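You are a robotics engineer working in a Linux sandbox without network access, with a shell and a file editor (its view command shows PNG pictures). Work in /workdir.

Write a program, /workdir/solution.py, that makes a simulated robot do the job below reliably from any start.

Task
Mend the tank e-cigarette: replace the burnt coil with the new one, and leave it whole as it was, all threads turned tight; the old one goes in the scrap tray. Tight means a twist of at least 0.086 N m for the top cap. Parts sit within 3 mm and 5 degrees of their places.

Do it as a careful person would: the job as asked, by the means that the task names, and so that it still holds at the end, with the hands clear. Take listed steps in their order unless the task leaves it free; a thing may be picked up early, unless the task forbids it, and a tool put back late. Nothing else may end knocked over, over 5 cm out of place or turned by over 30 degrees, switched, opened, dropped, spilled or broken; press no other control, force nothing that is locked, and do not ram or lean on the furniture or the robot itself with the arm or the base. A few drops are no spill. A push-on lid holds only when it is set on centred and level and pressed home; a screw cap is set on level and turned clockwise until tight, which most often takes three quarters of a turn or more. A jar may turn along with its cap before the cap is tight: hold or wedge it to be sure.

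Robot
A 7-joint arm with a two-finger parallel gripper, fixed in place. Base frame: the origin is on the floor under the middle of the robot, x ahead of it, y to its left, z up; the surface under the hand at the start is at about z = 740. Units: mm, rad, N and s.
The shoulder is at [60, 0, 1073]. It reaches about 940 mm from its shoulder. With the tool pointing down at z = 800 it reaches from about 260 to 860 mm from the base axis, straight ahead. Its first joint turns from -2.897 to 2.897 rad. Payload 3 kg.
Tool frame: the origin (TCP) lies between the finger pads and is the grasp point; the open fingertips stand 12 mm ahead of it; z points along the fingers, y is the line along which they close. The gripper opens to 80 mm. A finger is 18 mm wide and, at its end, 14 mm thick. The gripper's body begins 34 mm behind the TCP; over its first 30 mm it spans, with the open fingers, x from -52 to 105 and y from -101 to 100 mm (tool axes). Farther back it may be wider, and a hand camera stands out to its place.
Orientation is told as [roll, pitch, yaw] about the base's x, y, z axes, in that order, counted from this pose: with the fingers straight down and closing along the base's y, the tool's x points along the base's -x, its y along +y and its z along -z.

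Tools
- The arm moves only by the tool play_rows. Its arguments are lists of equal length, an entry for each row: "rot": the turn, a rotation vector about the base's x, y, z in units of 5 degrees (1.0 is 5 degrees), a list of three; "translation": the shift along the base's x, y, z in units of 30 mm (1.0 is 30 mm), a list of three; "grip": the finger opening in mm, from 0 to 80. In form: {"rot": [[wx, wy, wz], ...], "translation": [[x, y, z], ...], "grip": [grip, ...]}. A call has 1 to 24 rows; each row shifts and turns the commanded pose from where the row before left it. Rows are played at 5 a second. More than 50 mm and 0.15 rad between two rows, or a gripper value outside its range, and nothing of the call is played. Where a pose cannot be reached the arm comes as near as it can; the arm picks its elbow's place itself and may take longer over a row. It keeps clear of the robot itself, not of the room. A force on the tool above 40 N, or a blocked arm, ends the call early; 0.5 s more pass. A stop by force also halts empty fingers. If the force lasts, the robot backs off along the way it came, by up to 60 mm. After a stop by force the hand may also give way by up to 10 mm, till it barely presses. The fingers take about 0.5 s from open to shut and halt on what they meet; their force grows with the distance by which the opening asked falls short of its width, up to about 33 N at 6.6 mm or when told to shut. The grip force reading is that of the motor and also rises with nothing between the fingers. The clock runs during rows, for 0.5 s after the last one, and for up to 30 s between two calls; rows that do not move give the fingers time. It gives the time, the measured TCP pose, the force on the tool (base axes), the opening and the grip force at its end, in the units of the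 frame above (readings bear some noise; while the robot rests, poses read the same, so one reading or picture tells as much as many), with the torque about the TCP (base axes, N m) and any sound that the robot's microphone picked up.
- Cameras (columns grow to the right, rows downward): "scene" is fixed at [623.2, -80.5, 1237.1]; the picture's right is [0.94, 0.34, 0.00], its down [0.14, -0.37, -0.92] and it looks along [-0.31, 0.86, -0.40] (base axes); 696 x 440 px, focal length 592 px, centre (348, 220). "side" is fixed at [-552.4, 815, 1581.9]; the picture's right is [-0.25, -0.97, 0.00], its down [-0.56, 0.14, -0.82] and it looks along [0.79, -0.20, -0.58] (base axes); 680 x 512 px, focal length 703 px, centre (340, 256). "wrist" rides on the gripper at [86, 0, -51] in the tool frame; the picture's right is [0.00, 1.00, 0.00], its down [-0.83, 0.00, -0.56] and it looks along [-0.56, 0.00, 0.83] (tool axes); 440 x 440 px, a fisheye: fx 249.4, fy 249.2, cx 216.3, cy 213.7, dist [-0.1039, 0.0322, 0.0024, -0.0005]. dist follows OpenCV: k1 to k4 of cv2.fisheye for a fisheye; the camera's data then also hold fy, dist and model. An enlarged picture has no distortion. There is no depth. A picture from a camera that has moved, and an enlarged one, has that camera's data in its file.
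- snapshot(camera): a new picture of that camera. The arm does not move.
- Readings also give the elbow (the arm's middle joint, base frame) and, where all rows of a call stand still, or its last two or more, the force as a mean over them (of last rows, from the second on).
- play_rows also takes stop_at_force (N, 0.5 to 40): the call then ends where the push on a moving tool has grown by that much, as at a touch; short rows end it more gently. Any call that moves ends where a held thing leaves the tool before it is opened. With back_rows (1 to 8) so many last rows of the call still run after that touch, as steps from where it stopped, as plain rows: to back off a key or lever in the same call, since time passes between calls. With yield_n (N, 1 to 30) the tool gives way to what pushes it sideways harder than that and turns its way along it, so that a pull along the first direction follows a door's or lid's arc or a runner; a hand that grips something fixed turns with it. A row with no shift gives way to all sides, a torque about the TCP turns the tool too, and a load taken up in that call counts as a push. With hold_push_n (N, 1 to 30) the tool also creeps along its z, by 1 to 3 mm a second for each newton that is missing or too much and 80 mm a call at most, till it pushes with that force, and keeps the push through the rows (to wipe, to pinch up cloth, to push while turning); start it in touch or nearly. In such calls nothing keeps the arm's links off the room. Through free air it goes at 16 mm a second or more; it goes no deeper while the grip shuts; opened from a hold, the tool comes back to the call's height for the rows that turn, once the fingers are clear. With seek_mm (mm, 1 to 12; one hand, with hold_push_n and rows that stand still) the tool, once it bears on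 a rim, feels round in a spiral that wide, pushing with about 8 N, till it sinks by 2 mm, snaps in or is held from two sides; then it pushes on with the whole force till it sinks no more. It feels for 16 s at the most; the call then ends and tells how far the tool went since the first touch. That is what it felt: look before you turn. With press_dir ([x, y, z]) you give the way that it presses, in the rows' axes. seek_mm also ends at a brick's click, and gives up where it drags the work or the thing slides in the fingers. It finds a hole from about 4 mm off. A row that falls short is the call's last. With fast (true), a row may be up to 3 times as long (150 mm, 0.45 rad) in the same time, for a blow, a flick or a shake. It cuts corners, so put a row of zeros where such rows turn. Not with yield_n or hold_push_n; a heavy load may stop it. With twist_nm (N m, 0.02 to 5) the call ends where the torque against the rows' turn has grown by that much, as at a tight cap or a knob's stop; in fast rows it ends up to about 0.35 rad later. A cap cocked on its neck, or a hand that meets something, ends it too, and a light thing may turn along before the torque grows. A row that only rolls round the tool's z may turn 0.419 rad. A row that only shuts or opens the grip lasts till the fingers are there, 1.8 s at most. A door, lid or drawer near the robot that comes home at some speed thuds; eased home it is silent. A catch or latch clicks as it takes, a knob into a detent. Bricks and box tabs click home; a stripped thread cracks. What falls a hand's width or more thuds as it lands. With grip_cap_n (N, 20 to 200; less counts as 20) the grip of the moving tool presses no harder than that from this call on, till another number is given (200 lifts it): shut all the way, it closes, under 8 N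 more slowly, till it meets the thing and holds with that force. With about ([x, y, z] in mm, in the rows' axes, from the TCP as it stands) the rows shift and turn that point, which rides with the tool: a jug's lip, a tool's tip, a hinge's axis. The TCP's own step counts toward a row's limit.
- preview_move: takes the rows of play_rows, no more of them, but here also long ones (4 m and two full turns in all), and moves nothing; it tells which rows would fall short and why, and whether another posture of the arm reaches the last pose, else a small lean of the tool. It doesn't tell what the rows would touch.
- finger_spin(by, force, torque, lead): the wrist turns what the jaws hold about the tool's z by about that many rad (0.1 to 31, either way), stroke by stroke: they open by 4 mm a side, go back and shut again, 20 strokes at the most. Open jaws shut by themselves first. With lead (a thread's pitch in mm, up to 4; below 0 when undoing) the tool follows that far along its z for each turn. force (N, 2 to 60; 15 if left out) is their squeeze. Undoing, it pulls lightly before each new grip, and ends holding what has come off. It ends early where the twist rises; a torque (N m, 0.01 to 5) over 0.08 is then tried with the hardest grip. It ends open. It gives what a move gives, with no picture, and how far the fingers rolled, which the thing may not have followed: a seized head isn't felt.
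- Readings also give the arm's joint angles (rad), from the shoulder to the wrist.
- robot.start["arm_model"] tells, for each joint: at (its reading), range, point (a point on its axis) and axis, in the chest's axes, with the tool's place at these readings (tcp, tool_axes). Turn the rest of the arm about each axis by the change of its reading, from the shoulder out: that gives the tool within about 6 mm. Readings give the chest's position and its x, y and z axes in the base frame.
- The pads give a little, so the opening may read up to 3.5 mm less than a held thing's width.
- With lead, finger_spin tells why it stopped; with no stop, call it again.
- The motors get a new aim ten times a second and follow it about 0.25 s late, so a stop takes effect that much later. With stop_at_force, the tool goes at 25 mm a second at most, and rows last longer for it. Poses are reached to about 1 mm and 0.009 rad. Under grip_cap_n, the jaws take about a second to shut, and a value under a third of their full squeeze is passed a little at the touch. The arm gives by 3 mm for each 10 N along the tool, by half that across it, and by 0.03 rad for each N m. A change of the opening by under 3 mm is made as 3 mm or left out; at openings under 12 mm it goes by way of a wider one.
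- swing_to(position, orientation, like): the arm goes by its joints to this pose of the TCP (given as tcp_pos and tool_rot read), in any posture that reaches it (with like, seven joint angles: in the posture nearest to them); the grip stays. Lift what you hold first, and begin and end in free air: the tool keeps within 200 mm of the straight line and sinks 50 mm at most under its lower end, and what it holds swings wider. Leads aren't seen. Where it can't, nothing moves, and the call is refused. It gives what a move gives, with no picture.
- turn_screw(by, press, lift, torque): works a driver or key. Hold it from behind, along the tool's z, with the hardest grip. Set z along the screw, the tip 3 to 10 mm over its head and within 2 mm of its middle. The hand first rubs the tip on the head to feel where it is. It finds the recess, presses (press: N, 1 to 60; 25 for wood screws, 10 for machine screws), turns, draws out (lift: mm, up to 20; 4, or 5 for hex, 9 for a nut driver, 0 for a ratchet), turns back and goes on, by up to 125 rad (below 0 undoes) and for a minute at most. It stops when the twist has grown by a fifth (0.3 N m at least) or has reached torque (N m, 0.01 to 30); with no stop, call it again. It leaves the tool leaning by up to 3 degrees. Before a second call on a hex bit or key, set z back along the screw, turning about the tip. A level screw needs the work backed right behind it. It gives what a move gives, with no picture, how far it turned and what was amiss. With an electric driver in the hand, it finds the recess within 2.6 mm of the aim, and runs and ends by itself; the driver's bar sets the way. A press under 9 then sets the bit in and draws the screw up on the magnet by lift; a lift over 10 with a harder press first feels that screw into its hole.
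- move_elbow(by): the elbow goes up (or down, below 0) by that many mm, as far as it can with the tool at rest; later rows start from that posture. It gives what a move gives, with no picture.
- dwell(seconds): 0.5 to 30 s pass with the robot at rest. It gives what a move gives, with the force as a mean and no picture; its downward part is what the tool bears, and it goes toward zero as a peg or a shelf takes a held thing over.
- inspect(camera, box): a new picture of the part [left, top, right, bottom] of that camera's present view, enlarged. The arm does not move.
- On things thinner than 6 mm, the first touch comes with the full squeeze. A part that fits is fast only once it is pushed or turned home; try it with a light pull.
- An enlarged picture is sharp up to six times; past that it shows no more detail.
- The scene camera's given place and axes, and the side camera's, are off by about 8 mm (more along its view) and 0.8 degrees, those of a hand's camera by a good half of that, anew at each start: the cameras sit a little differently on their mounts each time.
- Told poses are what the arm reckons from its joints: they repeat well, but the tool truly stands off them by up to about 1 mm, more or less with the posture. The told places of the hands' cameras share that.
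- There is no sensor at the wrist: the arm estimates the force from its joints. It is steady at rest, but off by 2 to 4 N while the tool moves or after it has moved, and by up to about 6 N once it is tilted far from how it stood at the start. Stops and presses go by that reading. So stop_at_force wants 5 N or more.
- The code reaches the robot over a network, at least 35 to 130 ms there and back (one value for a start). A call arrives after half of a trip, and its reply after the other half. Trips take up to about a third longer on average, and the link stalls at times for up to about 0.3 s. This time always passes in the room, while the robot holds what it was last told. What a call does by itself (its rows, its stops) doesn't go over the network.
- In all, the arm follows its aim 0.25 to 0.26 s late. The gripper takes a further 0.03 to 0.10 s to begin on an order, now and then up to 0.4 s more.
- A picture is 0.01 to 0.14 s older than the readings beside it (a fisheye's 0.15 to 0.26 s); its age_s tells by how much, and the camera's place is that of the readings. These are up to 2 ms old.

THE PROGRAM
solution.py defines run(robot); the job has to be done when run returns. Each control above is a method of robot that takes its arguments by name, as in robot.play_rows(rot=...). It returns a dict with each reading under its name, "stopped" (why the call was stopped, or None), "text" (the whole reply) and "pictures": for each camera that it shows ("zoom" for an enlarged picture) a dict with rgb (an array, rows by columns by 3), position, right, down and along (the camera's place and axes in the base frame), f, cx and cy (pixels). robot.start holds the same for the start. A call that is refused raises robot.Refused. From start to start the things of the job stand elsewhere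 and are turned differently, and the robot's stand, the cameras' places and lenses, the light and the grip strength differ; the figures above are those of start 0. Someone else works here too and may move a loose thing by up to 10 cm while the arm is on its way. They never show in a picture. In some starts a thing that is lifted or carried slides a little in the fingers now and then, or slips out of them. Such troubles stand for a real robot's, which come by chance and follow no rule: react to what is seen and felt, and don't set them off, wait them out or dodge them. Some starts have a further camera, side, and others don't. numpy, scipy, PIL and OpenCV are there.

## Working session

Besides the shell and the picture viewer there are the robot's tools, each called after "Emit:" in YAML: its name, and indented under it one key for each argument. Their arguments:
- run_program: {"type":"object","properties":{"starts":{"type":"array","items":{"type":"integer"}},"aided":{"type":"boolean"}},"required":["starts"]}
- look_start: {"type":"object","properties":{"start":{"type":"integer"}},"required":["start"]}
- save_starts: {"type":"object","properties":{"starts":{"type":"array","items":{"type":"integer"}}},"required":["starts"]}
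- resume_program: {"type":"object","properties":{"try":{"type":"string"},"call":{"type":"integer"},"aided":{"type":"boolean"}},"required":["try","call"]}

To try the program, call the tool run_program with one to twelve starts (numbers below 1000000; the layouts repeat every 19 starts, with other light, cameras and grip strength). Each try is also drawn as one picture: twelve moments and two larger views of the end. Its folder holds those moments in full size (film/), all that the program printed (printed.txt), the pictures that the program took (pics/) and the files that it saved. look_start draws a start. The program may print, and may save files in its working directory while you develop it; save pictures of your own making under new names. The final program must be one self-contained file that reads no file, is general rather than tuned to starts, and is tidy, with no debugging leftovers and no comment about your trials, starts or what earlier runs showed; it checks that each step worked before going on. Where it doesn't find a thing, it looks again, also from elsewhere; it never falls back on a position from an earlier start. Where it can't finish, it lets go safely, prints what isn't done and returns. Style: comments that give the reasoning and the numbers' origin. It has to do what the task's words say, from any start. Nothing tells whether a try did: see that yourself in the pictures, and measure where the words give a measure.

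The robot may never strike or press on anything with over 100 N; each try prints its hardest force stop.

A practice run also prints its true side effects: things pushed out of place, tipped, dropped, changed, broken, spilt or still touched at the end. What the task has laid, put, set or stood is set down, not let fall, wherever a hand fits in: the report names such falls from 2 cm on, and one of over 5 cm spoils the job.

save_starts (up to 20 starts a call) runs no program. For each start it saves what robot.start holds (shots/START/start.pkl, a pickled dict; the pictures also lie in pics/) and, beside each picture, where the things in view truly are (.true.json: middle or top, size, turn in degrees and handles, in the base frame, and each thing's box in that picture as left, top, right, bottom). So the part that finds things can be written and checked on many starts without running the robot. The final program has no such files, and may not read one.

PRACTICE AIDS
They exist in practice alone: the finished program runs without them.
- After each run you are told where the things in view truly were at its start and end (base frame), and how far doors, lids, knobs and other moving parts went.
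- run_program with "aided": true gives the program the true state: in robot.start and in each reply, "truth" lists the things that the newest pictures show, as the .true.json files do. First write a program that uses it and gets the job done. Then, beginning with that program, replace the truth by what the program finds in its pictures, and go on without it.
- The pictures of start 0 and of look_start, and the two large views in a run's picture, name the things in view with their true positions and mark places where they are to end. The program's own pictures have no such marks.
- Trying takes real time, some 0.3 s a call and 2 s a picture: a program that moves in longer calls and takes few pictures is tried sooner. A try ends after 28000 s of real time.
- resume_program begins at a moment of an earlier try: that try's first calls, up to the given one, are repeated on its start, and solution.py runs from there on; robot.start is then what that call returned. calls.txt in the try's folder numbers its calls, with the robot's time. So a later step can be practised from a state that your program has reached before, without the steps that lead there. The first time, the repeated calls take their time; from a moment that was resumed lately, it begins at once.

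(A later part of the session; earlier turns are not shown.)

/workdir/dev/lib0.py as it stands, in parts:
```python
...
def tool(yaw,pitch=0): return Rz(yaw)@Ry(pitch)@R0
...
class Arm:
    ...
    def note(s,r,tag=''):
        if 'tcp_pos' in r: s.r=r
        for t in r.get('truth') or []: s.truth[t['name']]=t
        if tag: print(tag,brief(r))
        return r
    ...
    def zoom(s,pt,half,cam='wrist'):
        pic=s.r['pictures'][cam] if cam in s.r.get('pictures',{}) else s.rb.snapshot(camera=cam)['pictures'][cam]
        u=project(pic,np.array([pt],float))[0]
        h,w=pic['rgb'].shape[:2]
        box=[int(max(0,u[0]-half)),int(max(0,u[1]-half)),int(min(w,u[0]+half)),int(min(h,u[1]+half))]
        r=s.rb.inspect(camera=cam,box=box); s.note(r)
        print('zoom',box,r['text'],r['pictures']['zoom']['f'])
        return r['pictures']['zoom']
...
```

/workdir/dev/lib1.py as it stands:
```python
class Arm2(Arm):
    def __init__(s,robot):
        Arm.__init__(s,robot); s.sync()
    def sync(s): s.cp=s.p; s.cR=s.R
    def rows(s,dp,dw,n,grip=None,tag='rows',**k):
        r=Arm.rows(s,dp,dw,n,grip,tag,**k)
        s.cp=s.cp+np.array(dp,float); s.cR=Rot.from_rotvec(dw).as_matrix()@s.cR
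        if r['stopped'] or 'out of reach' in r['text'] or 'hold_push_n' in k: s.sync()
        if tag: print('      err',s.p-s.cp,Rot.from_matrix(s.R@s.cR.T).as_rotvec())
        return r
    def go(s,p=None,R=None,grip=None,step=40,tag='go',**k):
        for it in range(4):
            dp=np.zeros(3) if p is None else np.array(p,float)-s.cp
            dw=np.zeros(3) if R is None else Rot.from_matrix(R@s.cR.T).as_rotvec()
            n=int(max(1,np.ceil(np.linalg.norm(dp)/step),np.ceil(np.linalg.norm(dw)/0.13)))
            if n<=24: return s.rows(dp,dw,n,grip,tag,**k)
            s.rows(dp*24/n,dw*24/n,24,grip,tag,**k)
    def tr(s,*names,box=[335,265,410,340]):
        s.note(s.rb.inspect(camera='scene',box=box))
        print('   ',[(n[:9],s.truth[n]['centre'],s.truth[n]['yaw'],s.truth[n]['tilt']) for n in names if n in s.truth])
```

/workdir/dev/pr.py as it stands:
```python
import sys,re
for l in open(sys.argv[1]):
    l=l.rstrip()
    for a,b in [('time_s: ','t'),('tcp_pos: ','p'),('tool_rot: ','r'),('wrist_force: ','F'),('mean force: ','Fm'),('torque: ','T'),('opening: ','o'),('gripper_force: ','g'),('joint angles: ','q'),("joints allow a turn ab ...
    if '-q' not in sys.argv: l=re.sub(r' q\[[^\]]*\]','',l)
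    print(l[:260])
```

```bash
cd /workdir; cat > dev/e9.py <<'EOF'
def run(robot):
    a=Arm2(robot); a.grip=0
    E=np.array([424.26,565.69,841]); az=np.arctan2(E[1],E[0]-60); y=np.radians(45)
    h=az+np.radians(55); hv=np.array([np.cos(h),np.sin(h),0]); sv=np.array([-hv[1],hv[0],0])
    a.cp=a.p-np.array([0.5,-1.03,6.5]); a.cR=tool(h-np.pi,np.radians(93.5))
    a.rows([0,0,6],[0,0,0],2,tag='')
    a.rows([0,0,0],[0,0,0],1,grip=30,tag='')
    a.rows([0,0,50],[0,0,0],5,tag='')
    a.go(None,tool(az-1.0),tag='')
    a.go([394.6,416,920],tool(y),grip=45,tag='')
    a.go([394.6,416,770],tag=''); a.go([394.6,416,758],step=6,tag='')
    a.rows([0,0,0],[0,0,0],1,grip=0,tag='shut',grip_cap_n=20)
    a.go([394.6,416,900],tag=''); a.go([E[0],E[1],900],tag=''); a.go([E[0],E[1],880],tag='')
    a.zoom(a.p+[0,0,-20],60)
    a.go([E[0],E[1],860],step=10)
    a.rows([0,0,-13],[0,0,0],10,tag='down',stop_at_force=6)
    a.rows([0,0,0],[0,0,0],1,grip=45,tag='')
    a.tr('tank glass')
    a.go([E[0],E[1],920],tag=''); a.go([324,466,920],tag=''); a.go([324,466,800],tag=''); a.go([324,466,774],step=10,tag='')
    a.rows([0,0,0],[0,0,0],1,grip=0,tag='shut',grip_cap_n=200)
    a.go([324,466,920],tag=''); a.go([E[0],E[1],920],tool(az+0.8),tag='');a.go(None,tool(az+2.4),tag=''); a.go([E[0],E[1],900])
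    a.go([E[0],E[1],882],step=6)
    a.rows([0,0,-13],[0,0,0],10,tag='down',stop_at_force=6)
    a.tr('top cap')
    for k in range(9):
        a.rows([0,0,-0.05],[0,0,-0.4],2,tag='cw')
    a.tr('top cap')
EOF
cat dev/lib0.py dev/lib1.py dev/e9.py > solution.py
```

```text
(no output)
```

Emit:
resume_program:
  try: "015_start0"
  call: 119
  aided: true

```text
start 0: the program ran to its end; ended at 229 s after 39 calls; force stops 0; side effects: tk top is still touched; picture: runs/016_start0/film.png
truly, at the start (base frame, mm): tank glass middle [424.0, 566.0, 846.0], turned -45.0 degrees; new coil middle [555.0, 520.0, 747.0], turned -102.0 degrees; top cap middle [424.0, 566.0, 855.0], turned -45.0 degrees; mouthpiece middle [424.0, 566.0, 877.0], turned -45.0 degrees; scrap tray top [269.0, 721.0, 744.0], turned -45.0 degrees; returned e-cigarette middle [418.0, 572.0, 793.0], turned -45.0 degrees; coil block middle [537.0, 438.0, 748.0], turned -45.0 degrees
truly, at the end (base frame, mm): tank glass middle [424.0, 566.0, 846.0], turned 57.0 degrees; new coil middle [424.0, 566.0, 845.0], turned -69.0 degrees; top cap middle [424.0, 565.0, 857.0], turned 156.0 degrees; mouthpiece middle [424.0, 565.0, 879.0], turned 156.0 degrees; burnt coil middle [269.0, 722.0, 754.0], turned -44.0 degrees; scrap tray top [269.0, 722.0, 744.0], turned -45.0 degrees; returned e-cigarette middle [418.0, 572.0, 794.0], turned -46.0 degrees; coil block middle [537.0, 438.0, 748.0], turned -45.0 degrees; scrap tray middle [269.0, 722.0, 751.0], turned -45.0 degrees; tank leaflet middle [575.0, 848.0, 873.0], turned -42.0 degrees
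02] | wrist_force: [1.7, -1.4, -2.0] | torque: [0.17, 0.34, 0.11] | opening: 25.2 | gripper_force: 33.0 | joint angles: [0.635, 0.66, 0.415, 1.709, -0.339, 0.843, -1.002] | joints allow a turn about the tool's z of: [3.665, -2.967]
      err [ 0.2  -0.2  -0.05] [0.    0.003 0.009]
cw time_s: 223.6 | tcp_pos: [423.5, 565.0, 872.6] | tool_rot: [-0.003, 0.0, 1.805] | wrist_force: [0.0, 1.0, 0.5] | torque: [-0.15, 0.01, 0.0] | opening: 25.2 | gripper_force: 33.0 | joint angles: [0.696, 0.642, 0.346, 1.716, -0.281, 0.831, -0.635] | joints allow a turn about the tool's z of: [3.316, -3.316]
      err [-0.4 -0.5 -0.3] [0.002 0.001 0.012]
cw time_s: 224.6 | tcp_pos: [423.3, 565.3, 872.6] | tool_rot: [-0.003, 0.0, 1.398] | wrist_force: [1.8, 0.1, -0.1] | torque: [-0.23, 0.36, 0.2] | opening: 25.2 | gripper_force: 33.1 | joint angles: [0.759, 0.63, 0.274, 1.717, -0.225, 0.822, -0.262] | joints allow a turn about the tool's z of: [2.967, -3.665]
      err [-0.6  -0.2  -0.25] [0.002 0.001 0.005]
cw time_s: 225.6 | tcp_pos: [423.3, 565.2, 872.5] | tool_rot: [-0.002, 0.002, 1.002] | wrist_force: [2.1, 0.1, -1.0] | torque: [-0.11, 0.35, -0.09] | opening: 25.2 | gripper_force: 33.3 | joint angles: [0.819, 0.623, 0.206, 1.717, -0.166, 0.82, 0.098] | joints allow a turn about the tool's z of: [2.443, -4.189]
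      err [-0.6 -0.3 -0.3] [0.001 0.002 0.009]
cw time_s: 226.7 | tcp_pos: [423.4, 565.1, 872.5] | tool_rot: [-0.003, 0.0, 0.6] | wrist_force: [-0.1, -1.9, -1.1] | torque: [0.24, 0.2, -0.16] | opening: 25.2 | gripper_force: 32.7 | joint angles: [0.883, 0.616, 0.133, 1.717, -0.112, 0.817, 0.468] | joints allow a turn about the tool's z of: [2.094, -4.538]
      err [-0.5  -0.4  -0.25] [ 0.002 -0.001  0.007]
cw time_s: 227.7 | tcp_pos: [423.4, 565.2, 872.4] | tool_rot: [-0.002, 0.0, 0.204] | wrist_force: [0.8, -1.2, -3.5] | torque: [0.1, 0.08, -0.11] | opening: 25.2 | gripper_force: 33.2 | joint angles: [0.942, 0.613, 0.065, 1.719, -0.054, 0.813, 0.829] | joints allow a turn about the tool's z of: [1.745, -4.887]
      err [-0.5 -0.3 -0.3] [ 0.002 -0.002  0.011]
cw time_s: 228.6 | tcp_pos: [423.5, 565.3, 872.5] | tool_rot: [-0.002, 0.0, -0.203] | wrist_force: [0.6, -1.3, -4.8] | torque: [0.29, 0.19, -0.02] | opening: 25.2 | gripper_force: 33.4 | joint angles: [1.004, 0.613, -0.005, 1.717, 0.003, 0.813, 1.199] | joints allow a turn about the tool's z of: [1.396, -5.411]
      err [-0.4  -0.2  -0.15] [ 0.002 -0.002  0.004]
    [('top cap', [424.0, 565.0, 857.0], 156.0, 0)]
```

```bash
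cd /workdir; R=$(ls -d runs/* | tail -1); echo $R; python3 dev/pr.py $R/printed.txt | grep -v "zoom\|err"| cut -c1-150 ;  tail -2 $R/calls.txt
```

```text
runs/016_start0
shut t192.8 p[394.2,415.0,757.1] r[0.002,0.002,0.783] F[1.4,0.0,0.0] Fm[1.44,-0.13,0.06] T[0.1,0.21,0.04] o25.2 g19.8 al[2.618,-4.538]
go t197.9 p[423.6,564.4,859.3] r[0.002,0.002,0.783] F[1.1,-0.3,0.3] T[0.09,0.4,0.0] o25.2 g19.6 al[2.269,-4.363]
down t200.7 p[423.9,565.4,850.6] r[0.004,0.002,0.783] F[1.1,-0.5,-0.3] T[0.19,0.25,-0.18] o25.2 g19.6 al[2.269,-4.363] stopped in row 10: the force on
    [('tank glas',[425.0,566.0,846.0],58.0,0)]
shut t207.8 p[323.4,465.7,773.2] r[0.002,0.002,0.784] F[2.2,-0.3,-0.1] Fm[2.49,-0.4,-0.06] T[0.12,0.16,-0.08] o25.2 g32.9 al[2.443,-4.712]
go t215.5 p[423.6,565.9,900.6] r[-0.005,0.002,-2.89] F[1.0,0.0,-0.6] T[0.04,0.32,0.01] o25.2 g33.2 al[4.887,-1.745]
go t216.7 p[423.4,565.6,882.0] r[-0.005,0.002,-2.89] F[0.8,-1.4,0.1] T[0.3,0.19,-0.03] o25.2 g33.2 al[4.887,-1.745]
down t219.5 p[423.9,565.5,873.1] r[-0.004,0.002,-2.89] F[1.3,-0.3,0.9] T[0.17,0.16,0.01] o25.2 g33.0 al[4.887,-1.745] stopped in row 10: the force on 
    [('top cap',[424.0,566.0,857.0],2.0,0)]
cw t220.6 p[423.9,565.0,873.1] r[-0.006,0.004,2.995] F[1.4,0.8,-1.9] T[0.07,0.15,0.06] o25.2 g32.8 al[4.538,-2.094]
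cw t221.6 p[424.2,565.5,872.9] r[-0.002,0.002,2.601] F[1.6,-0.8,-2.1] T[0.17,0.16,0.06] o25.2 g32.8 al[4.189,-2.618]
cw t222.6 p[424.1,565.3,872.9] r[-0.002,0.0,2.202] F[1.7,-1.4,-2.0] T[0.17,0.34,0.11] o25.2 g33.0 al[3.665,-2.967]
cw t223.6 p[423.5,565.0,872.6] r[-0.003,0.0,1.805] F[0.0,1.0,0.5] T[-0.15,0.01,0.0] o25.2 g33.0 al[3.316,-3.316]
cw t224.6 p[423.3,565.3,872.6] r[-0.003,0.0,1.398] F[1.8,0.1,-0.1] T[-0.23,0.36,0.2] o25.2 g33.1 al[2.967,-3.665]
cw t225.6 p[423.3,565.2,872.5] r[-0.002,0.002,1.002] F[2.1,0.1,-1.0] T[-0.11,0.35,-0.09] o25.2 g33.3 al[2.443,-4.189]
cw t226.7 p[423.4,565.1,872.5] r[-0.003,0.0,0.6] F[-0.1,-1.9,-1.1] T[0.24,0.2,-0.16] o25.2 g32.7 al[2.094,-4.538]
cw t227.7 p[423.4,565.2,872.4] r[-0.002,0.0,0.204] F[0.8,-1.2,-3.5] T[0.1,0.08,-0.11] o25.2 g33.2 al[1.745,-4.887]
cw t228.6 p[423.5,565.3,872.5] r[-0.002,0.0,-0.203] F[0.6,-1.3,-4.8] T[0.29,0.19,-0.02] o25.2 g33.4 al[1.396,-5.411]
    [('top cap',[424.0,565.0,857.0],156.0,0)]
157 228.6 s play_rows
158 228.7 s inspect
```

```bash
cd /workdir; cat > dev/e10.py <<'EOF'
def run(robot):
    a=Arm2(robot); a.grip=0
    for tq in (0.06,0.1,0.13,0.16,0.2,0.3,0.45):
        r=a.note(robot.finger_spin(by=20 if tq<0.1 else 3,force=25,torque=tq,lead=0.6),'spin%.2f'%tq)
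        a.tr('top cap','returned e-cigarette')
        if r.get('heard'): break
EOF
cat dev/lib0.py dev/lib1.py dev/e10.py > solution.py
```

```text
(no output)
```

Emit:
resume_program:
  try: "016_start0"
  call: 157
  aided: true

```text
start 0: the program ran to its end; ended at 372 s after 14 calls; force stops 1, the hardest at 40 N; side effects: tk top is still touched; picture: runs/017_start0/film.png
truly, at the start (base frame, mm): tank glass middle [424.0, 566.0, 846.0], turned -45.0 degrees; new coil middle [555.0, 520.0, 747.0], turned -102.0 degrees; top cap middle [424.0, 566.0, 855.0], turned -45.0 degrees; mouthpiece middle [424.0, 566.0, 877.0], turned -45.0 degrees; scrap tray top [269.0, 721.0, 744.0], turned -45.0 degrees; returned e-cigarette middle [418.0, 572.0, 793.0], turned -45.0 degrees; coil block middle [537.0, 438.0, 748.0], turned -45.0 degrees
truly, at the end (base frame, mm): tank glass middle [424.0, 566.0, 846.0], turned 65.0 degrees; new coil middle [424.0, 566.0, 845.0], turned -69.0 degrees; top cap middle [424.0, 566.0, 855.0], turned 153.0 degrees; mouthpiece middle [424.0, 566.0, 877.0], turned 153.0 degrees; burnt coil middle [269.0, 722.0, 754.0], turned -44.0 degrees; scrap tray top [269.0, 722.0, 744.0], turned -45.0 degrees; returned e-cigarette middle [418.0, 572.0, 794.0], turned -46.0 degrees; coil block middle [537.0, 438.0, 748.0], turned -45.0 degrees; scrap tray middle [269.0, 722.0, 751.0], turned -45.0 degrees; tank leaflet middle [575.0, 848.0, 873.0], turned -42.0 degrees
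os: [424.6, 565.1, 870.9] | tool_rot: [-0.011, 0.003, -0.007] | wrist_force: [1.6, -0.6, -1.5] | mean force: [1.54, -0.52, -1.54] | torque: [0.06, 0.19, -0.09] | opening: 39.2 | gripper_force: 0.1 | joint angles: [0.955, 0.621, 0.049, 1.707, -0.042, 0.826, 1.031] | fingers rolled: 0.733 | strokes: 2 | stopped: the twist at the wrist rose to the torque asked for
    [('top cap', [424.0, 566.0, 855.0], 170.0, 0), ('returned ', [417.0, 572.0, 793.0], -45.0, 0)]
spin0.16 time_s: 334.2 | tcp_pos: [424.5, 566.0, 871.0] | tool_rot: [-0.005, 0.003, -0.154] | wrist_force: [0.1, -1.5, -0.7] | mean force: [0.32, -1.55, -0.86] | torque: [0.28, 0.06, 0.06] | opening: 40.0 | gripper_force: 0.1 | joint angles: [0.976, 0.62, 0.026, 1.709, -0.021, 0.819, 1.164] | fingers rolled: 0.035 | strokes: 2 | stopped: the twist at the wrist rose to the torque asked for
    [('top cap', [424.0, 566.0, 855.0], 168.0, 0), ('returned ', [418.0, 572.0, 793.0], -45.0, 0)]
spin0.20 time_s: 346.1 | tcp_pos: [424.8, 565.7, 870.8] | tool_rot: [0.0, 0.002, -0.323] | wrist_force: [0.6, -1.3, -1.6] | mean force: [0.66, -1.24, -1.69] | torque: [0.14, 0.12, 0.11] | opening: 38.9 | gripper_force: 0.0 | joint angles: [0.998, 0.618, -0.002, 1.716, 0.003, 0.81, 1.319] | fingers rolled: 0.035 | strokes: 2 | stopped: the twist at the wrist rose to the torque asked for
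    [('top cap', [424.0, 566.0, 855.0], 163.0, 0), ('returned ', [418.0, 572.0, 793.0], -44.0, 0)]
spin0.30 time_s: 358.1 | tcp_pos: [424.6, 565.5, 870.7] | tool_rot: [0.0, 0.0, -0.543] | wrist_force: [-0.5, -1.0, -2.3] | mean force: [-0.3, -0.92, -2.18] | torque: [0.22, 0.04, -0.08] | opening: 38.9 | gripper_force: 0.0 | joint angles: [1.033, 0.616, -0.04, 1.716, 0.031, 0.81, 1.522] | fingers rolled: 0.035 | strokes: 2 | stopped: the twist at the wrist rose to the torque asked for
    [('top cap', [424.0, 566.0, 855.0], 156.0, 0), ('returned ', [418.0, 572.0, 793.0], -44.0, 0)]
spin0.45 time_s: 372.3 | tcp_pos: [423.0, 565.6, 870.6] | tool_rot: [0.0, 0.005, 0.286] | wrist_force: [2.5, -0.6, -2.1] | torque: [0.24, 0.38, 0.01] | opening: 24.8 | gripper_force: 21.9 | joint angles: [0.986, 0.616, 0.016, 1.714, -0.007, 0.815, 0.717] | stops so far: 1, the hardest at 40 N | stopped: the force on the tool passed its limit at 40 N (the readings are from after the stop); the commanded pose is now the measured one | fingers rolled: 1.169 | strokes: 2
    [('top cap', [424.0, 566.0, 855.0], 153.0, 0), ('returned ', [418.0, 572.0, 794.0], -46.0, 0)]
```

```bash
cd /workdir; R=$(ls -d runs/* | tail -1); echo $R; python3 dev/pr.py $R/printed.txt | grep -v "zoom\|err"| head -6 ;  tail -2 $R/calls.txt
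```

```text
runs/017_start0
spin0.06 t292.0 p[423.1,564.4,871.4] r[0.004,0.016,0.827] F[0.9,-0.1,-1.1] Fm[0.74,-0.29,-1.57] T[0.14,0.16,-0.04] o39.2 g0.1 fingers rolled: 8.412 strokes: 9
    [('top cap',[424.0,566.0,855.0],37.0,0),('returned ',[418.0,572.0,793.0],-45.0,0)]
spin0.10 t308.2 p[423.1,565.7,870.4] r[-0.009,0.003,-0.087] F[0.9,-0.5,-0.6] Fm[0.98,-0.36,-0.49] T[0.16,0.2,-0.07] o40.0 g0.1 fingers rolled: 3.002 strokes: 3
    [('top cap',[424.0,565.0,855.0],-135.0,0),('returned ',[418.0,572.0,793.0],-46.0,0)]
spin0.13 t322.7 p[424.6,565.1,870.9] r[-0.011,0.003,-0.007] F[1.6,-0.6,-1.5] Fm[1.54,-0.52,-1.54] T[0.06,0.19,-0.09] o39.2 g0.1 fingers rolled: 0.733 strokes: 2 stopped: the twist at the wrist rose to the torque asked for
    [('top cap',[424.0,566.0,855.0],170.0,0),('returned ',[417.0,572.0,793.0],-45.0,0)]
170 372.3 s finger_spin
171 372.4 s inspect
```

```bash
cd /workdir; cat > dev/e10.py <<'EOF'
def run(robot):
    a=Arm2(robot); a.grip=0
    a.cp=a.p+np.array([0.4,0.2,0.15]); a.cR=tool(-0.207)
    for k in range(12):
        if a.r['joint angles'][6]>0.5:
            a.rows([0,0,0],[0,0,0],1,grip=36,tag='')
            a.rows([0,0,0],[0,0,2.88],8,tag='')
            a.rows([0,0,0],[0,0,0],1,grip=0,tag='',grip_cap_n=200)
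        y0=a.r['tool_rot'][2]
        r=a.rows([0,0,-0.19],[0,0,-1.44],24,tag='',twist_nm=0.1)
        print(k,r['time_s'],a.p,round((a.r['tool_rot'][2]-y0+np.pi)%(2*np.pi)-np.pi,3),r['wrist_force'],r['torque'],r['stopped'],r.get('heard'))
        if r['stopped']:
            print(r['text']); a.tr('top cap','returned e-cigarette'); break
    for k in range(14):
        r=a.rows([0,0,0],[0,0,-0.06],3,tag='')
        r=robot.dwell(seconds=0.5) if not r.get('heard') else r
        print(k,r['tool_rot'][2],r['joint angles'][6],r['wrist_force'],r['torque'],r['stopped'],r.get('heard'))
        if k%3==0: a.tr('top cap','returned e-cigarette')
        if r.get('heard'): break
    a.tr('top cap','returned e-cigarette')
EOF
cat dev/lib0.py dev/lib1.py dev/e10.py > solution.py
```

```text
(no output)
```

Emit:
resume_program:
  try: "016_start0"
  call: 157
  aided: true

```text
start 0: the program ran to its end; ended at 268 s after 39 calls; force stops 0; side effects: tk top is still touched; picture: runs/018_start0/film.png
truly, at the start (base frame, mm): tank glass middle [424.0, 566.0, 846.0], turned -45.0 degrees; new coil middle [555.0, 520.0, 747.0], turned -102.0 degrees; top cap middle [424.0, 566.0, 855.0], turned -45.0 degrees; mouthpiece middle [424.0, 566.0, 877.0], turned -45.0 degrees; scrap tray top [269.0, 721.0, 744.0], turned -45.0 degrees; returned e-cigarette middle [418.0, 572.0, 793.0], turned -45.0 degrees; coil block middle [537.0, 438.0, 748.0], turned -45.0 degrees
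truly, at the end (base frame, mm): tank glass middle [425.0, 566.0, 846.0], turned 57.0 degrees; top cap middle [424.0, 565.0, 856.0], turned 88.0 degrees; mouthpiece middle [424.0, 565.0, 878.0], turned 88.0 degrees; burnt coil middle [269.0, 722.0, 754.0], turned -44.0 degrees; scrap tray top [269.0, 722.0, 744.0], turned -45.0 degrees; returned e-cigarette middle [418.0, 572.0, 793.0], turned -46.0 degrees; coil block middle [537.0, 438.0, 748.0], turned -45.0 degrees; scrap tray middle [269.0, 722.0, 751.0], turned -45.0 degrees; tank leaflet middle [575.0, 848.0, 873.0], turned -42.0 degrees
0 234.9 [423.9 565.7 872.7] -0.356 [0.7, -0.2, -1.7] [0.17, 0.09, 0.1] stopped in row 7: the torque grew by the amount asked; the commanded pose is now the measured one None
time_s: 234.9
tcp_pos: [423.9, 565.7, 872.7]
tool_rot: [0.002, 0.0, 2.323]
wrist_force: [0.7, -0.2, -1.7]
torque: [0.17, 0.09, 0.1]
opening: 24.8
gripper_force: 33.1
joint angles: [0.616, 0.667, 0.44, 1.703, -0.358, 0.852, -1.112]
elbow: [246.9, 176.2, 1274.9]
joints allow a turn about the tool's z of: [3.84, -2.793]
chest position: [-0.1, -0.1, 1073.0]
chest axes: [[1.0, 0.0, 0.0], [0.0, 1.0, 0.0], [0.0, 0.0, 1.0]]
stopped in row 7: the torque grew by the amount asked; the commanded pose is now the measured one
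    [('top cap', [425.0, 565.0, 856.0], 136.0, 0), ('returned ', [418.0, 572.0, 794.0], -45.0, 0)]
0 2.267 -1.059 [1.9, 0.7, -1.6] [0.05, 0.15, 0.06] None None
    [('top cap', [425.0, 565.0, 856.0], 133.0, 0), ('returned ', [418.0, 572.0, 793.0], -45.0, 0)]
1 2.204 -1.004 [2.1, 0.4, -1.1] [-0.02, 0.21, 0.06] None None
2 2.141 -0.946 [2.7, 0.6, -2.4] [-0.05, 0.32, 0.08] None None
3 2.086 -0.895 [1.4, -0.1, -2.7] [0.09, 0.3, -0.02] None None
    [('top cap', [425.0, 565.0, 856.0], 123.0, 0), ('returned ', [418.0, 572.0, 793.0], -45.0, 0)]
4 2.024 -0.838 [1.5, -0.4, -1.4] [0.23, 0.15, -0.09] None None
5 1.962 -0.782 [1.4, -0.7, -0.7] [0.22, 0.16, -0.09] None None
6 1.9 -0.726 [0.6, -1.2, -1.5] [0.27, 0.16, -0.02] None None
    [('top cap', [425.0, 565.0, 856.0], 112.0, 0), ('returned ', [418.0, 572.0, 793.0], -45.0, 0)]
7 1.845 -0.674 [-0.3, -0.8, -1.2] [0.26, 0.01, -0.04] None None
8 1.782 -0.616 [-0.5, -1.4, -1.5] [0.37, -0.01, 0.01] None None
9 1.718 -0.559 [0.4, -0.3, -1.6] [0.2, 0.11, 0.04] None None
    [('top cap', [425.0, 565.0, 856.0], 102.0, 0), ('returned ', [418.0, 572.0, 793.0], -46.0, 0)]
10 1.662 -0.508 [1.0, -0.1, -2.1] [0.13, 0.14, -0.04] None None
11 1.597 -0.449 [2.8, -1.0, -1.7] [0.15, 0.36, 0.1] None None
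12 1.541 -0.398 [1.7, -1.2, -1.9] [0.19, 0.19, 0.0] None None
    [('top cap', [424.0, 565.0, 856.0], 91.0, 0), ('returned ', [418.0, 572.0, 793.0], -46.0, 0)]
13 1.483 -0.346 [1.5, -0.6, -1.8] [0.1, 0.3, 0.0] None None
    [('top cap', [424.0, 565.0, 856.0], 88.0, 0), ('returned ', [418.0, 572.0, 793.0], -46.0, 0)]
```

```bash
cd /workdir; R=$(ls -d runs/* | tail -1); echo $R; python3 dev/pr.py $R/printed.txt | grep -v "zoom\|err"| head -26 ;  tail -2 $R/calls.txt
```

```text
runs/018_start0
0 234.9 [423.9 565.7 872.7] -0.356 [0.7,-0.2,-1.7] [0.17,0.09,0.1] stopped in row 7: the torque grew by the amount asked; the commanded pose is now the measured one None
t234.9
p[423.9,565.7,872.7]
r[0.002,0.0,2.323]
F[0.7,-0.2,-1.7]
T[0.17,0.09,0.1]
o24.8
g33.1
q[0.616,0.667,0.44,1.703,-0.358,0.852,-1.112]
elbow: [246.9,176.2,1274.9]
al[3.84,-2.793]
chest position: [-0.1,-0.1,1073.0]
chest axes: [[1.0,0.0,0.0],[0.0,1.0,0.0],[0.0,0.0,1.0]]
stopped in row 7: the torque grew by the amount asked; the commanded pose is now the measured one
    [('top cap',[425.0,565.0,856.0],136.0,0),('returned ',[418.0,572.0,794.0],-45.0,0)]
0 2.267 -1.059 [1.9,0.7,-1.6] [0.05,0.15,0.06] None None
    [('top cap',[425.0,565.0,856.0],133.0,0),('returned ',[418.0,572.0,793.0],-45.0,0)]
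1 2.204 -1.004 [2.1,0.4,-1.1] [-0.02,0.21,0.06] None None
2 2.141 -0.946 [2.7,0.6,-2.4] [-0.05,0.32,0.08] None None
3 2.086 -0.895 [1.4,-0.1,-2.7] [0.09,0.3,-0.02] None None
    [('top cap',[425.0,565.0,856.0],123.0,0),('returned ',[418.0,572.0,793.0],-45.0,0)]
4 2.024 -0.838 [1.5,-0.4,-1.4] [0.23,0.15,-0.09] None None
5 1.962 -0.782 [1.4,-0.7,-0.7] [0.22,0.16,-0.09] None None
6 1.9 -0.726 [0.6,-1.2,-1.5] [0.27,0.16,-0.02] None None
    [('top cap',[425.0,565.0,856.0],112.0,0),('returned ',[418.0,572.0,793.0],-45.0,0)]
7 1.845 -0.674 [-0.3,-0.8,-1.2] [0.26,0.01,-0.04] None None
195 267.9 s dwell
196 268.1 s inspect
```

```bash
cd /workdir; ls; ls dev; cat dev/lib0.py dev/lib1.py; cat dev/kin.py; ls runs; ls shots | head -50; ls shots/0 shots/0/pics
```

```text
dev
pics
runs
shots
solution.py
start0
a.png
all_scene.jpg
all_side.jpg
all_wrist.jpg
e1.py
e10.py
e2.py
e3.py
e4.py
e5.py
e6.py
e7.py
e8.py
e9.py
kin.py
lib0.py
lib1.py
mont.py
pr.py
v1.py
import numpy as np, cv2, pickle
from scipy.spatial.transform import Rotation as Rot
np.set_printoptions(precision=3, suppress=True, linewidth=160)
R0=np.diag([-1.,1,-1])
def rot_of(r): return Rot.from_euler('xyz',r['tool_rot']).as_matrix()@R0
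def Rz(a): return Rot.from_rotvec([0,0,a]).as_matrix()
def Ry(a): return Rot.from_rotvec([0,a,0]).as_matrix()
def tool(yaw,pitch=0): return Rz(yaw)@Ry(pitch)@R0
def brief(r): return ' | '.join(l for l in r['text'].split('\n') if not l.startswith(('chest','elbow')))
class Arm:
    def __init__(s,robot):
        s.rb=robot; s.r=robot.start; s.grip=float(min(80,s.r['opening'])); s.truth={}
        s.note(s.r)
    def note(s,r,tag=''):
        if 'tcp_pos' in r: s.r=r
        for t in r.get('truth') or []: s.truth[t['name']]=t
        if tag: print(tag,brief(r))
        return r
    @property
    def p(s): return np.array(s.r['tcp_pos'],float)
    @property
    def R(s): return rot_of(s.r)
    def rows(s,dp,dw,n,grip=None,tag='rows',**k):
        if grip is not None: s.grip=float(grip)
        return s.note(s.rb.play_rows(rot=[list(map(float,np.array(dw)/n/np.radians(5)))]*n,translation=[list(map(float,np.array(dp)/n/30))]*n,grip=[s.grip]*n,**k),tag)
    def go(s,p,R=None,grip=None,step=40,tag='go',**k):
        for it in range(4):
            dp=np.array(p,float)-s.p
            dw=np.zeros(3) if R is None else Rot.from_matrix(R@s.R.T).as_rotvec()
            n=int(max(1,np.ceil(np.linalg.norm(dp)/step),np.ceil(np.linalg.norm(dw)/0.13)))
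            if n<=24: return s.rows(dp,dw,n,grip,tag,**k)
            s.rows(dp*24/n,dw*24/n,24,grip,tag,**k)
    def zoom(s,pt,half,cam='wrist'):
        pic=s.r['pictures'][cam] if cam in s.r.get('pictures',{}) else s.rb.snapshot(camera=cam)['pictures'][cam]
        u=project(pic,np.array([pt],float))[0]
        h,w=pic['rgb'].shape[:2]
        box=[int(max(0,u[0]-half)),int(max(0,u[1]-half)),int(min(w,u[0]+half)),int(min(h,u[1]+half))]
        r=s.rb.inspect(camera=cam,box=box); s.note(r)
        print('zoom',box,r['text'],r['pictures']['zoom']['f'])
        return r['pictures']['zoom']
def project(pic,P):
    A=np.array([pic['right'],pic['down'],pic['along']]); q=(P-pic['position'])@A.T
    if pic.get('model')=='fisheye':
        r=np.hypot(q[:,0],q[:,1]); th=np.arctan2(r,q[:,2]); k=pic['dist']
        d=th*(1+k[0]*th**2+k[1]*th**4+k[2]*th**6+k[3]*th**8)/np.maximum(r,1e-9)
        return np.c_[pic['f']*d*q[:,0]+pic['cx'],pic['fy']*d*q[:,1]+pic['cy']]
    return np.c_[pic['f']*q[:,0]/q[:,2]+pic['cx'],pic['f']*q[:,1]/q[:,2]+pic['cy']]
class Arm2(Arm):
    def __init__(s,robot):
        Arm.__init__(s,robot); s.sync()
    def sync(s): s.cp=s.p; s.cR=s.R
    def rows(s,dp,dw,n,grip=None,tag='rows',**k):
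        r=Arm.rows(s,dp,dw,n,grip,tag,**k)
        s.cp=s.cp+np.array(dp,float); s.cR=Rot.from_rotvec(dw).as_matrix()@s.cR
        if r['stopped'] or 'out of reach' in r['text'] or 'hold_push_n' in k: s.sync()
        if tag: print('      err',s.p-s.cp,Rot.from_matrix(s.R@s.cR.T).as_rotvec())
        return r
    def go(s,p=None,R=None,grip=None,step=40,tag='go',**k):
        for it in range(4):
            dp=np.zeros(3) if p is None else np.array(p,float)-s.cp
            dw=np.zeros(3) if R is None else Rot.from_matrix(R@s.cR.T).as_rotvec()
            n=int(max(1,np.ceil(np.linalg.norm(dp)/step),np.ceil(np.linalg.norm(dw)/0.13)))
            if n<=24: return s.rows(dp,dw,n,grip,tag,**k)
            s.rows(dp*24/n,dw*24/n,24,grip,tag,**k)
    def tr(s,*names,box=[335,265,410,340]):
        s.note(s.rb.inspect(camera='scene',box=box))
        print('   ',[(n[:9],s.truth[n]['centre'],s.truth[n]['yaw'],s.truth[n]['tilt']) for n in names if n in s.truth])
import numpy as np,pickle,sys
from scipy.spatial.transform import Rotation as Rot
from scipy.optimize import least_squares
from lib0 import *
class Kin:
    def __init__(s,st):
        m=st['arm_model']; c=np.array(st['chest position'])
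        s.at=np.array(m['at']); s.lo,s.hi=np.array(m['range']).T
        s.pt=np.array(m['point'])+c; s.ax=np.array(m['axis']); s.ax/=np.linalg.norm(s.ax,axis=1)[:,None]
        s.tcp=np.array(m['tcp'])+c; s.R=np.array(m['tool_axes']).T
    def fk(s,q):
        R=np.eye(3); t=np.zeros(3); pts=[]; axs=[]
        for i in range(7):
            pts.append(R@s.pt[i]+t); axs.append(R@s.ax[i])
            r=cv2.Rodrigues(s.ax[i]*(q[i]-s.at[i]))[0]
            t=t+R@(s.pt[i]-r@s.pt[i]); R=R@r
        return R@s.tcp+t,R@s.R,np.array(pts),np.array(axs)
    def step(s,q,p,R,n=30,pull=None):
        q=q.copy()
        for _ in range(n):
            P,Q,pts,axs=s.fk(q)
            e=np.r_[(p-P)/300,cv2.Rodrigues(R@Q.T)[0].ravel()]
            J=np.vstack([np.cross(axs,P-pts).T/300,axs.T])
            Ji=J.T@np.linalg.inv(J@J.T+1e-4*np.eye(6))
            dq=Ji@e
            if pull is not None: dq+=(np.eye(7)-Ji@J)@pull(q)
            q=np.clip(q+dq*min(1,0.3/np.abs(dq).max()),s.lo,s.hi)
        return q,np.linalg.norm(e)
if __name__=='__main__':
    st=pickle.load(open('shots/0/start.pkl','rb')); k=Kin(st)
    print(k.fk(np.array([0.013,1.566,1.621,1.618,-1.564,1.618,-3.646]))[:2])
    for E in [(600,100),(566,566),(460,460)]:
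        az=np.arctan2(E[1],E[0]-60)
        for h in range(-150,151,30):
            q=np.array([az,0.5,0,1.7,0,0.9,0.]); p=np.array([*E,880.])
            yaw=np.radians(h)+np.pi if h<0 else np.radians(h)-np.pi   # tool x along h
            for t in np.linspace(0,1,20): q,e=k.step(q,p,tool(az+yaw*t),4)
            q0=q.copy()
            for t in np.linspace(0,1,20): q,e=k.step(q,p,tool(az+yaw,t*np.pi/2),4)
            P,R,pts,_=k.fk(q)
            print(E,h,'v',q0.round(2),'h',q.round(2),'err %.3f'%e,'margin %.2f'%np.minimum(q-k.lo,k.hi-q).min(),'W',pts[4].round(),'El',pts[3].round(),R[2,0].round(2))
002_start0
003_start0
004_start0
005_start0
006_start0
007_start0
008_start0
009_start0
010_start0
012_start0
013_start0
014_start0
015_start0
016_start0
017_start0
018_start0
0
1
10
1000
11
12
13
14
15
16
17
18
19
2
20
21
22
23
24
25
26
27
28
29
3
30
31
32
33
34
35
36
37
4
5
6
7
8
9
shots/0:
pics
start.pkl

shots/0/pics:
000_scene.json
000_scene.png
000_scene.true.json
000_side.json
000_side.png
000_side.true.json
000_wrist.json
000_wrist.png
000_wrist.true.json
```

```bash
cd /workdir; cat dev/e10.py; cat dev/e8.py; cat shots/0/pics/000_wrist.true.json
```

```text
def run(robot):
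    a=Arm2(robot); a.grip=0
    a.cp=a.p+np.array([0.4,0.2,0.15]); a.cR=tool(-0.207)
    for k in range(12):
        if a.r['joint angles'][6]>0.5:
            a.rows([0,0,0],[0,0,0],1,grip=36,tag='')
            a.rows([0,0,0],[0,0,2.88],8,tag='')
            a.rows([0,0,0],[0,0,0],1,grip=0,tag='',grip_cap_n=200)
        y0=a.r['tool_rot'][2]
        r=a.rows([0,0,-0.19],[0,0,-1.44],24,tag='',twist_nm=0.1)
        print(k,r['time_s'],a.p,round((a.r['tool_rot'][2]-y0+np.pi)%(2*np.pi)-np.pi,3),r['wrist_force'],r['torque'],r['stopped'],r.get('heard'))
        if r['stopped']:
            print(r['text']); a.tr('top cap','returned e-cigarette'); break
    for k in range(14):
        r=a.rows([0,0,0],[0,0,-0.06],3,tag='')
        r=robot.dwell(seconds=0.5) if not r.get('heard') else r
        print(k,r['tool_rot'][2],r['joint angles'][6],r['wrist_force'],r['torque'],r['stopped'],r.get('heard'))
        if k%3==0: a.tr('top cap','returned e-cigarette')
        if r.get('heard'): break
    a.tr('top cap','returned e-cigarette')
def run(robot):
    a=Arm2(robot); a.grip=0
    E=np.array([424.26,565.69,841]); az=np.arctan2(E[1],E[0]-60)
    h=az+np.radians(55); hv=np.array([np.cos(h),np.sin(h),0]); sv=np.array([-hv[1],hv[0],0])
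    a.cp=np.r_[E[:2]-hv[:2]*6.2,862]; a.cR=tool(h-np.pi,np.pi/2)
    base=np.r_[E[:2]-hv[:2]*6.9-sv[:2]*0.5,858.5]
    a.go(base,tool(h-np.pi,np.radians(93.5)),tag='')
    for off in [(2.2,0),(-2,0),(1.6,0),(0,1.5),(1.2,0),(0.7,0),(0,0)]:
        p=base+hv*off[0]+sv*off[1]
        a.go(p,tag='')
        p0=a.p
        r=a.rows([0,0,-12],[0,0,0],20,tag='',stop_at_force=14)
        print(off,'start',((p0-base)@np.c_[hv,sv]),'end',((a.p-base)@np.c_[hv,sv]),a.p[2],r['wrist_force'],str(r['stopped'])[:20],r.get('heard'))
        a.tr('new coil','returned e-cigarette')
        if a.p[2]<854: break
        a.go(np.r_[a.cp[:2],858.5],tag='')
    a.zoom(E+[0,0,8],50)
    for i in range(3):
        a.rows([0,0,-1],[0,0,0],2,tag='push')
    a.tr('new coil','returned e-cigarette')
    a.zoom(E+[0,0,8],50)
{"time_s": 0.0, "things": [{"name": "tank glass", "centre": [424.0, 566.0, 846.0], "size": [25.0, 25.0, 24.0], "yaw": -45.0, "tilt": 0, "foot_top_z": [833.0, 858.0], "box": [366, 186, 381, 204]}, {"name": "new coil", "centre": [555.0, 520.0, 747.0], "size": [14.0, 14.0, 21.0], "yaw": -102.0, "tilt": 93, "foot_top_z": [739.0, 755.0], "box": [315, 219, 325, 227]}, {"name": "top cap", "centre": [424.0, 566.0, 855.0], "size": [26.0, 26.0, 34.0], "yaw": -45.0, "tilt": 0, "foot_top_z": [837.0, 872.0], "box": [367, 188, 386, 210]}, {"name": "mouthpiece", "centre": [424.0, 566.0, 877.0], "size": [14.0, 14.0, 22.0], "yaw": -45.0, "tilt": 0, "foot_top_z": [866.0, 888.0], "box": [378, 200, 388, 213]}, {"name": "scrap tray", "top": [269.0, 721.0, 744.0], "size": [104.0, 74.0], "yaw": -45.0}, {"name": "returned e-cigarette", "centre": [418.0, 572.0, 793.0], "size": [48.0, 28.0, 95.0], "yaw": -45.0, "tilt": 0, "foot_top_z": [746.0, 841.0], "box": [346, 160, 383, 199]}, {"name": "coil block", "centre":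 [537.0, 438.0, 748.0], "size": [50.0, 40.0, 16.0], "yaw": -45.0, "tilt": 0, "foot_top_z": [740.0, 756.0], "box": [272, 201, 302, 231]}]}
```

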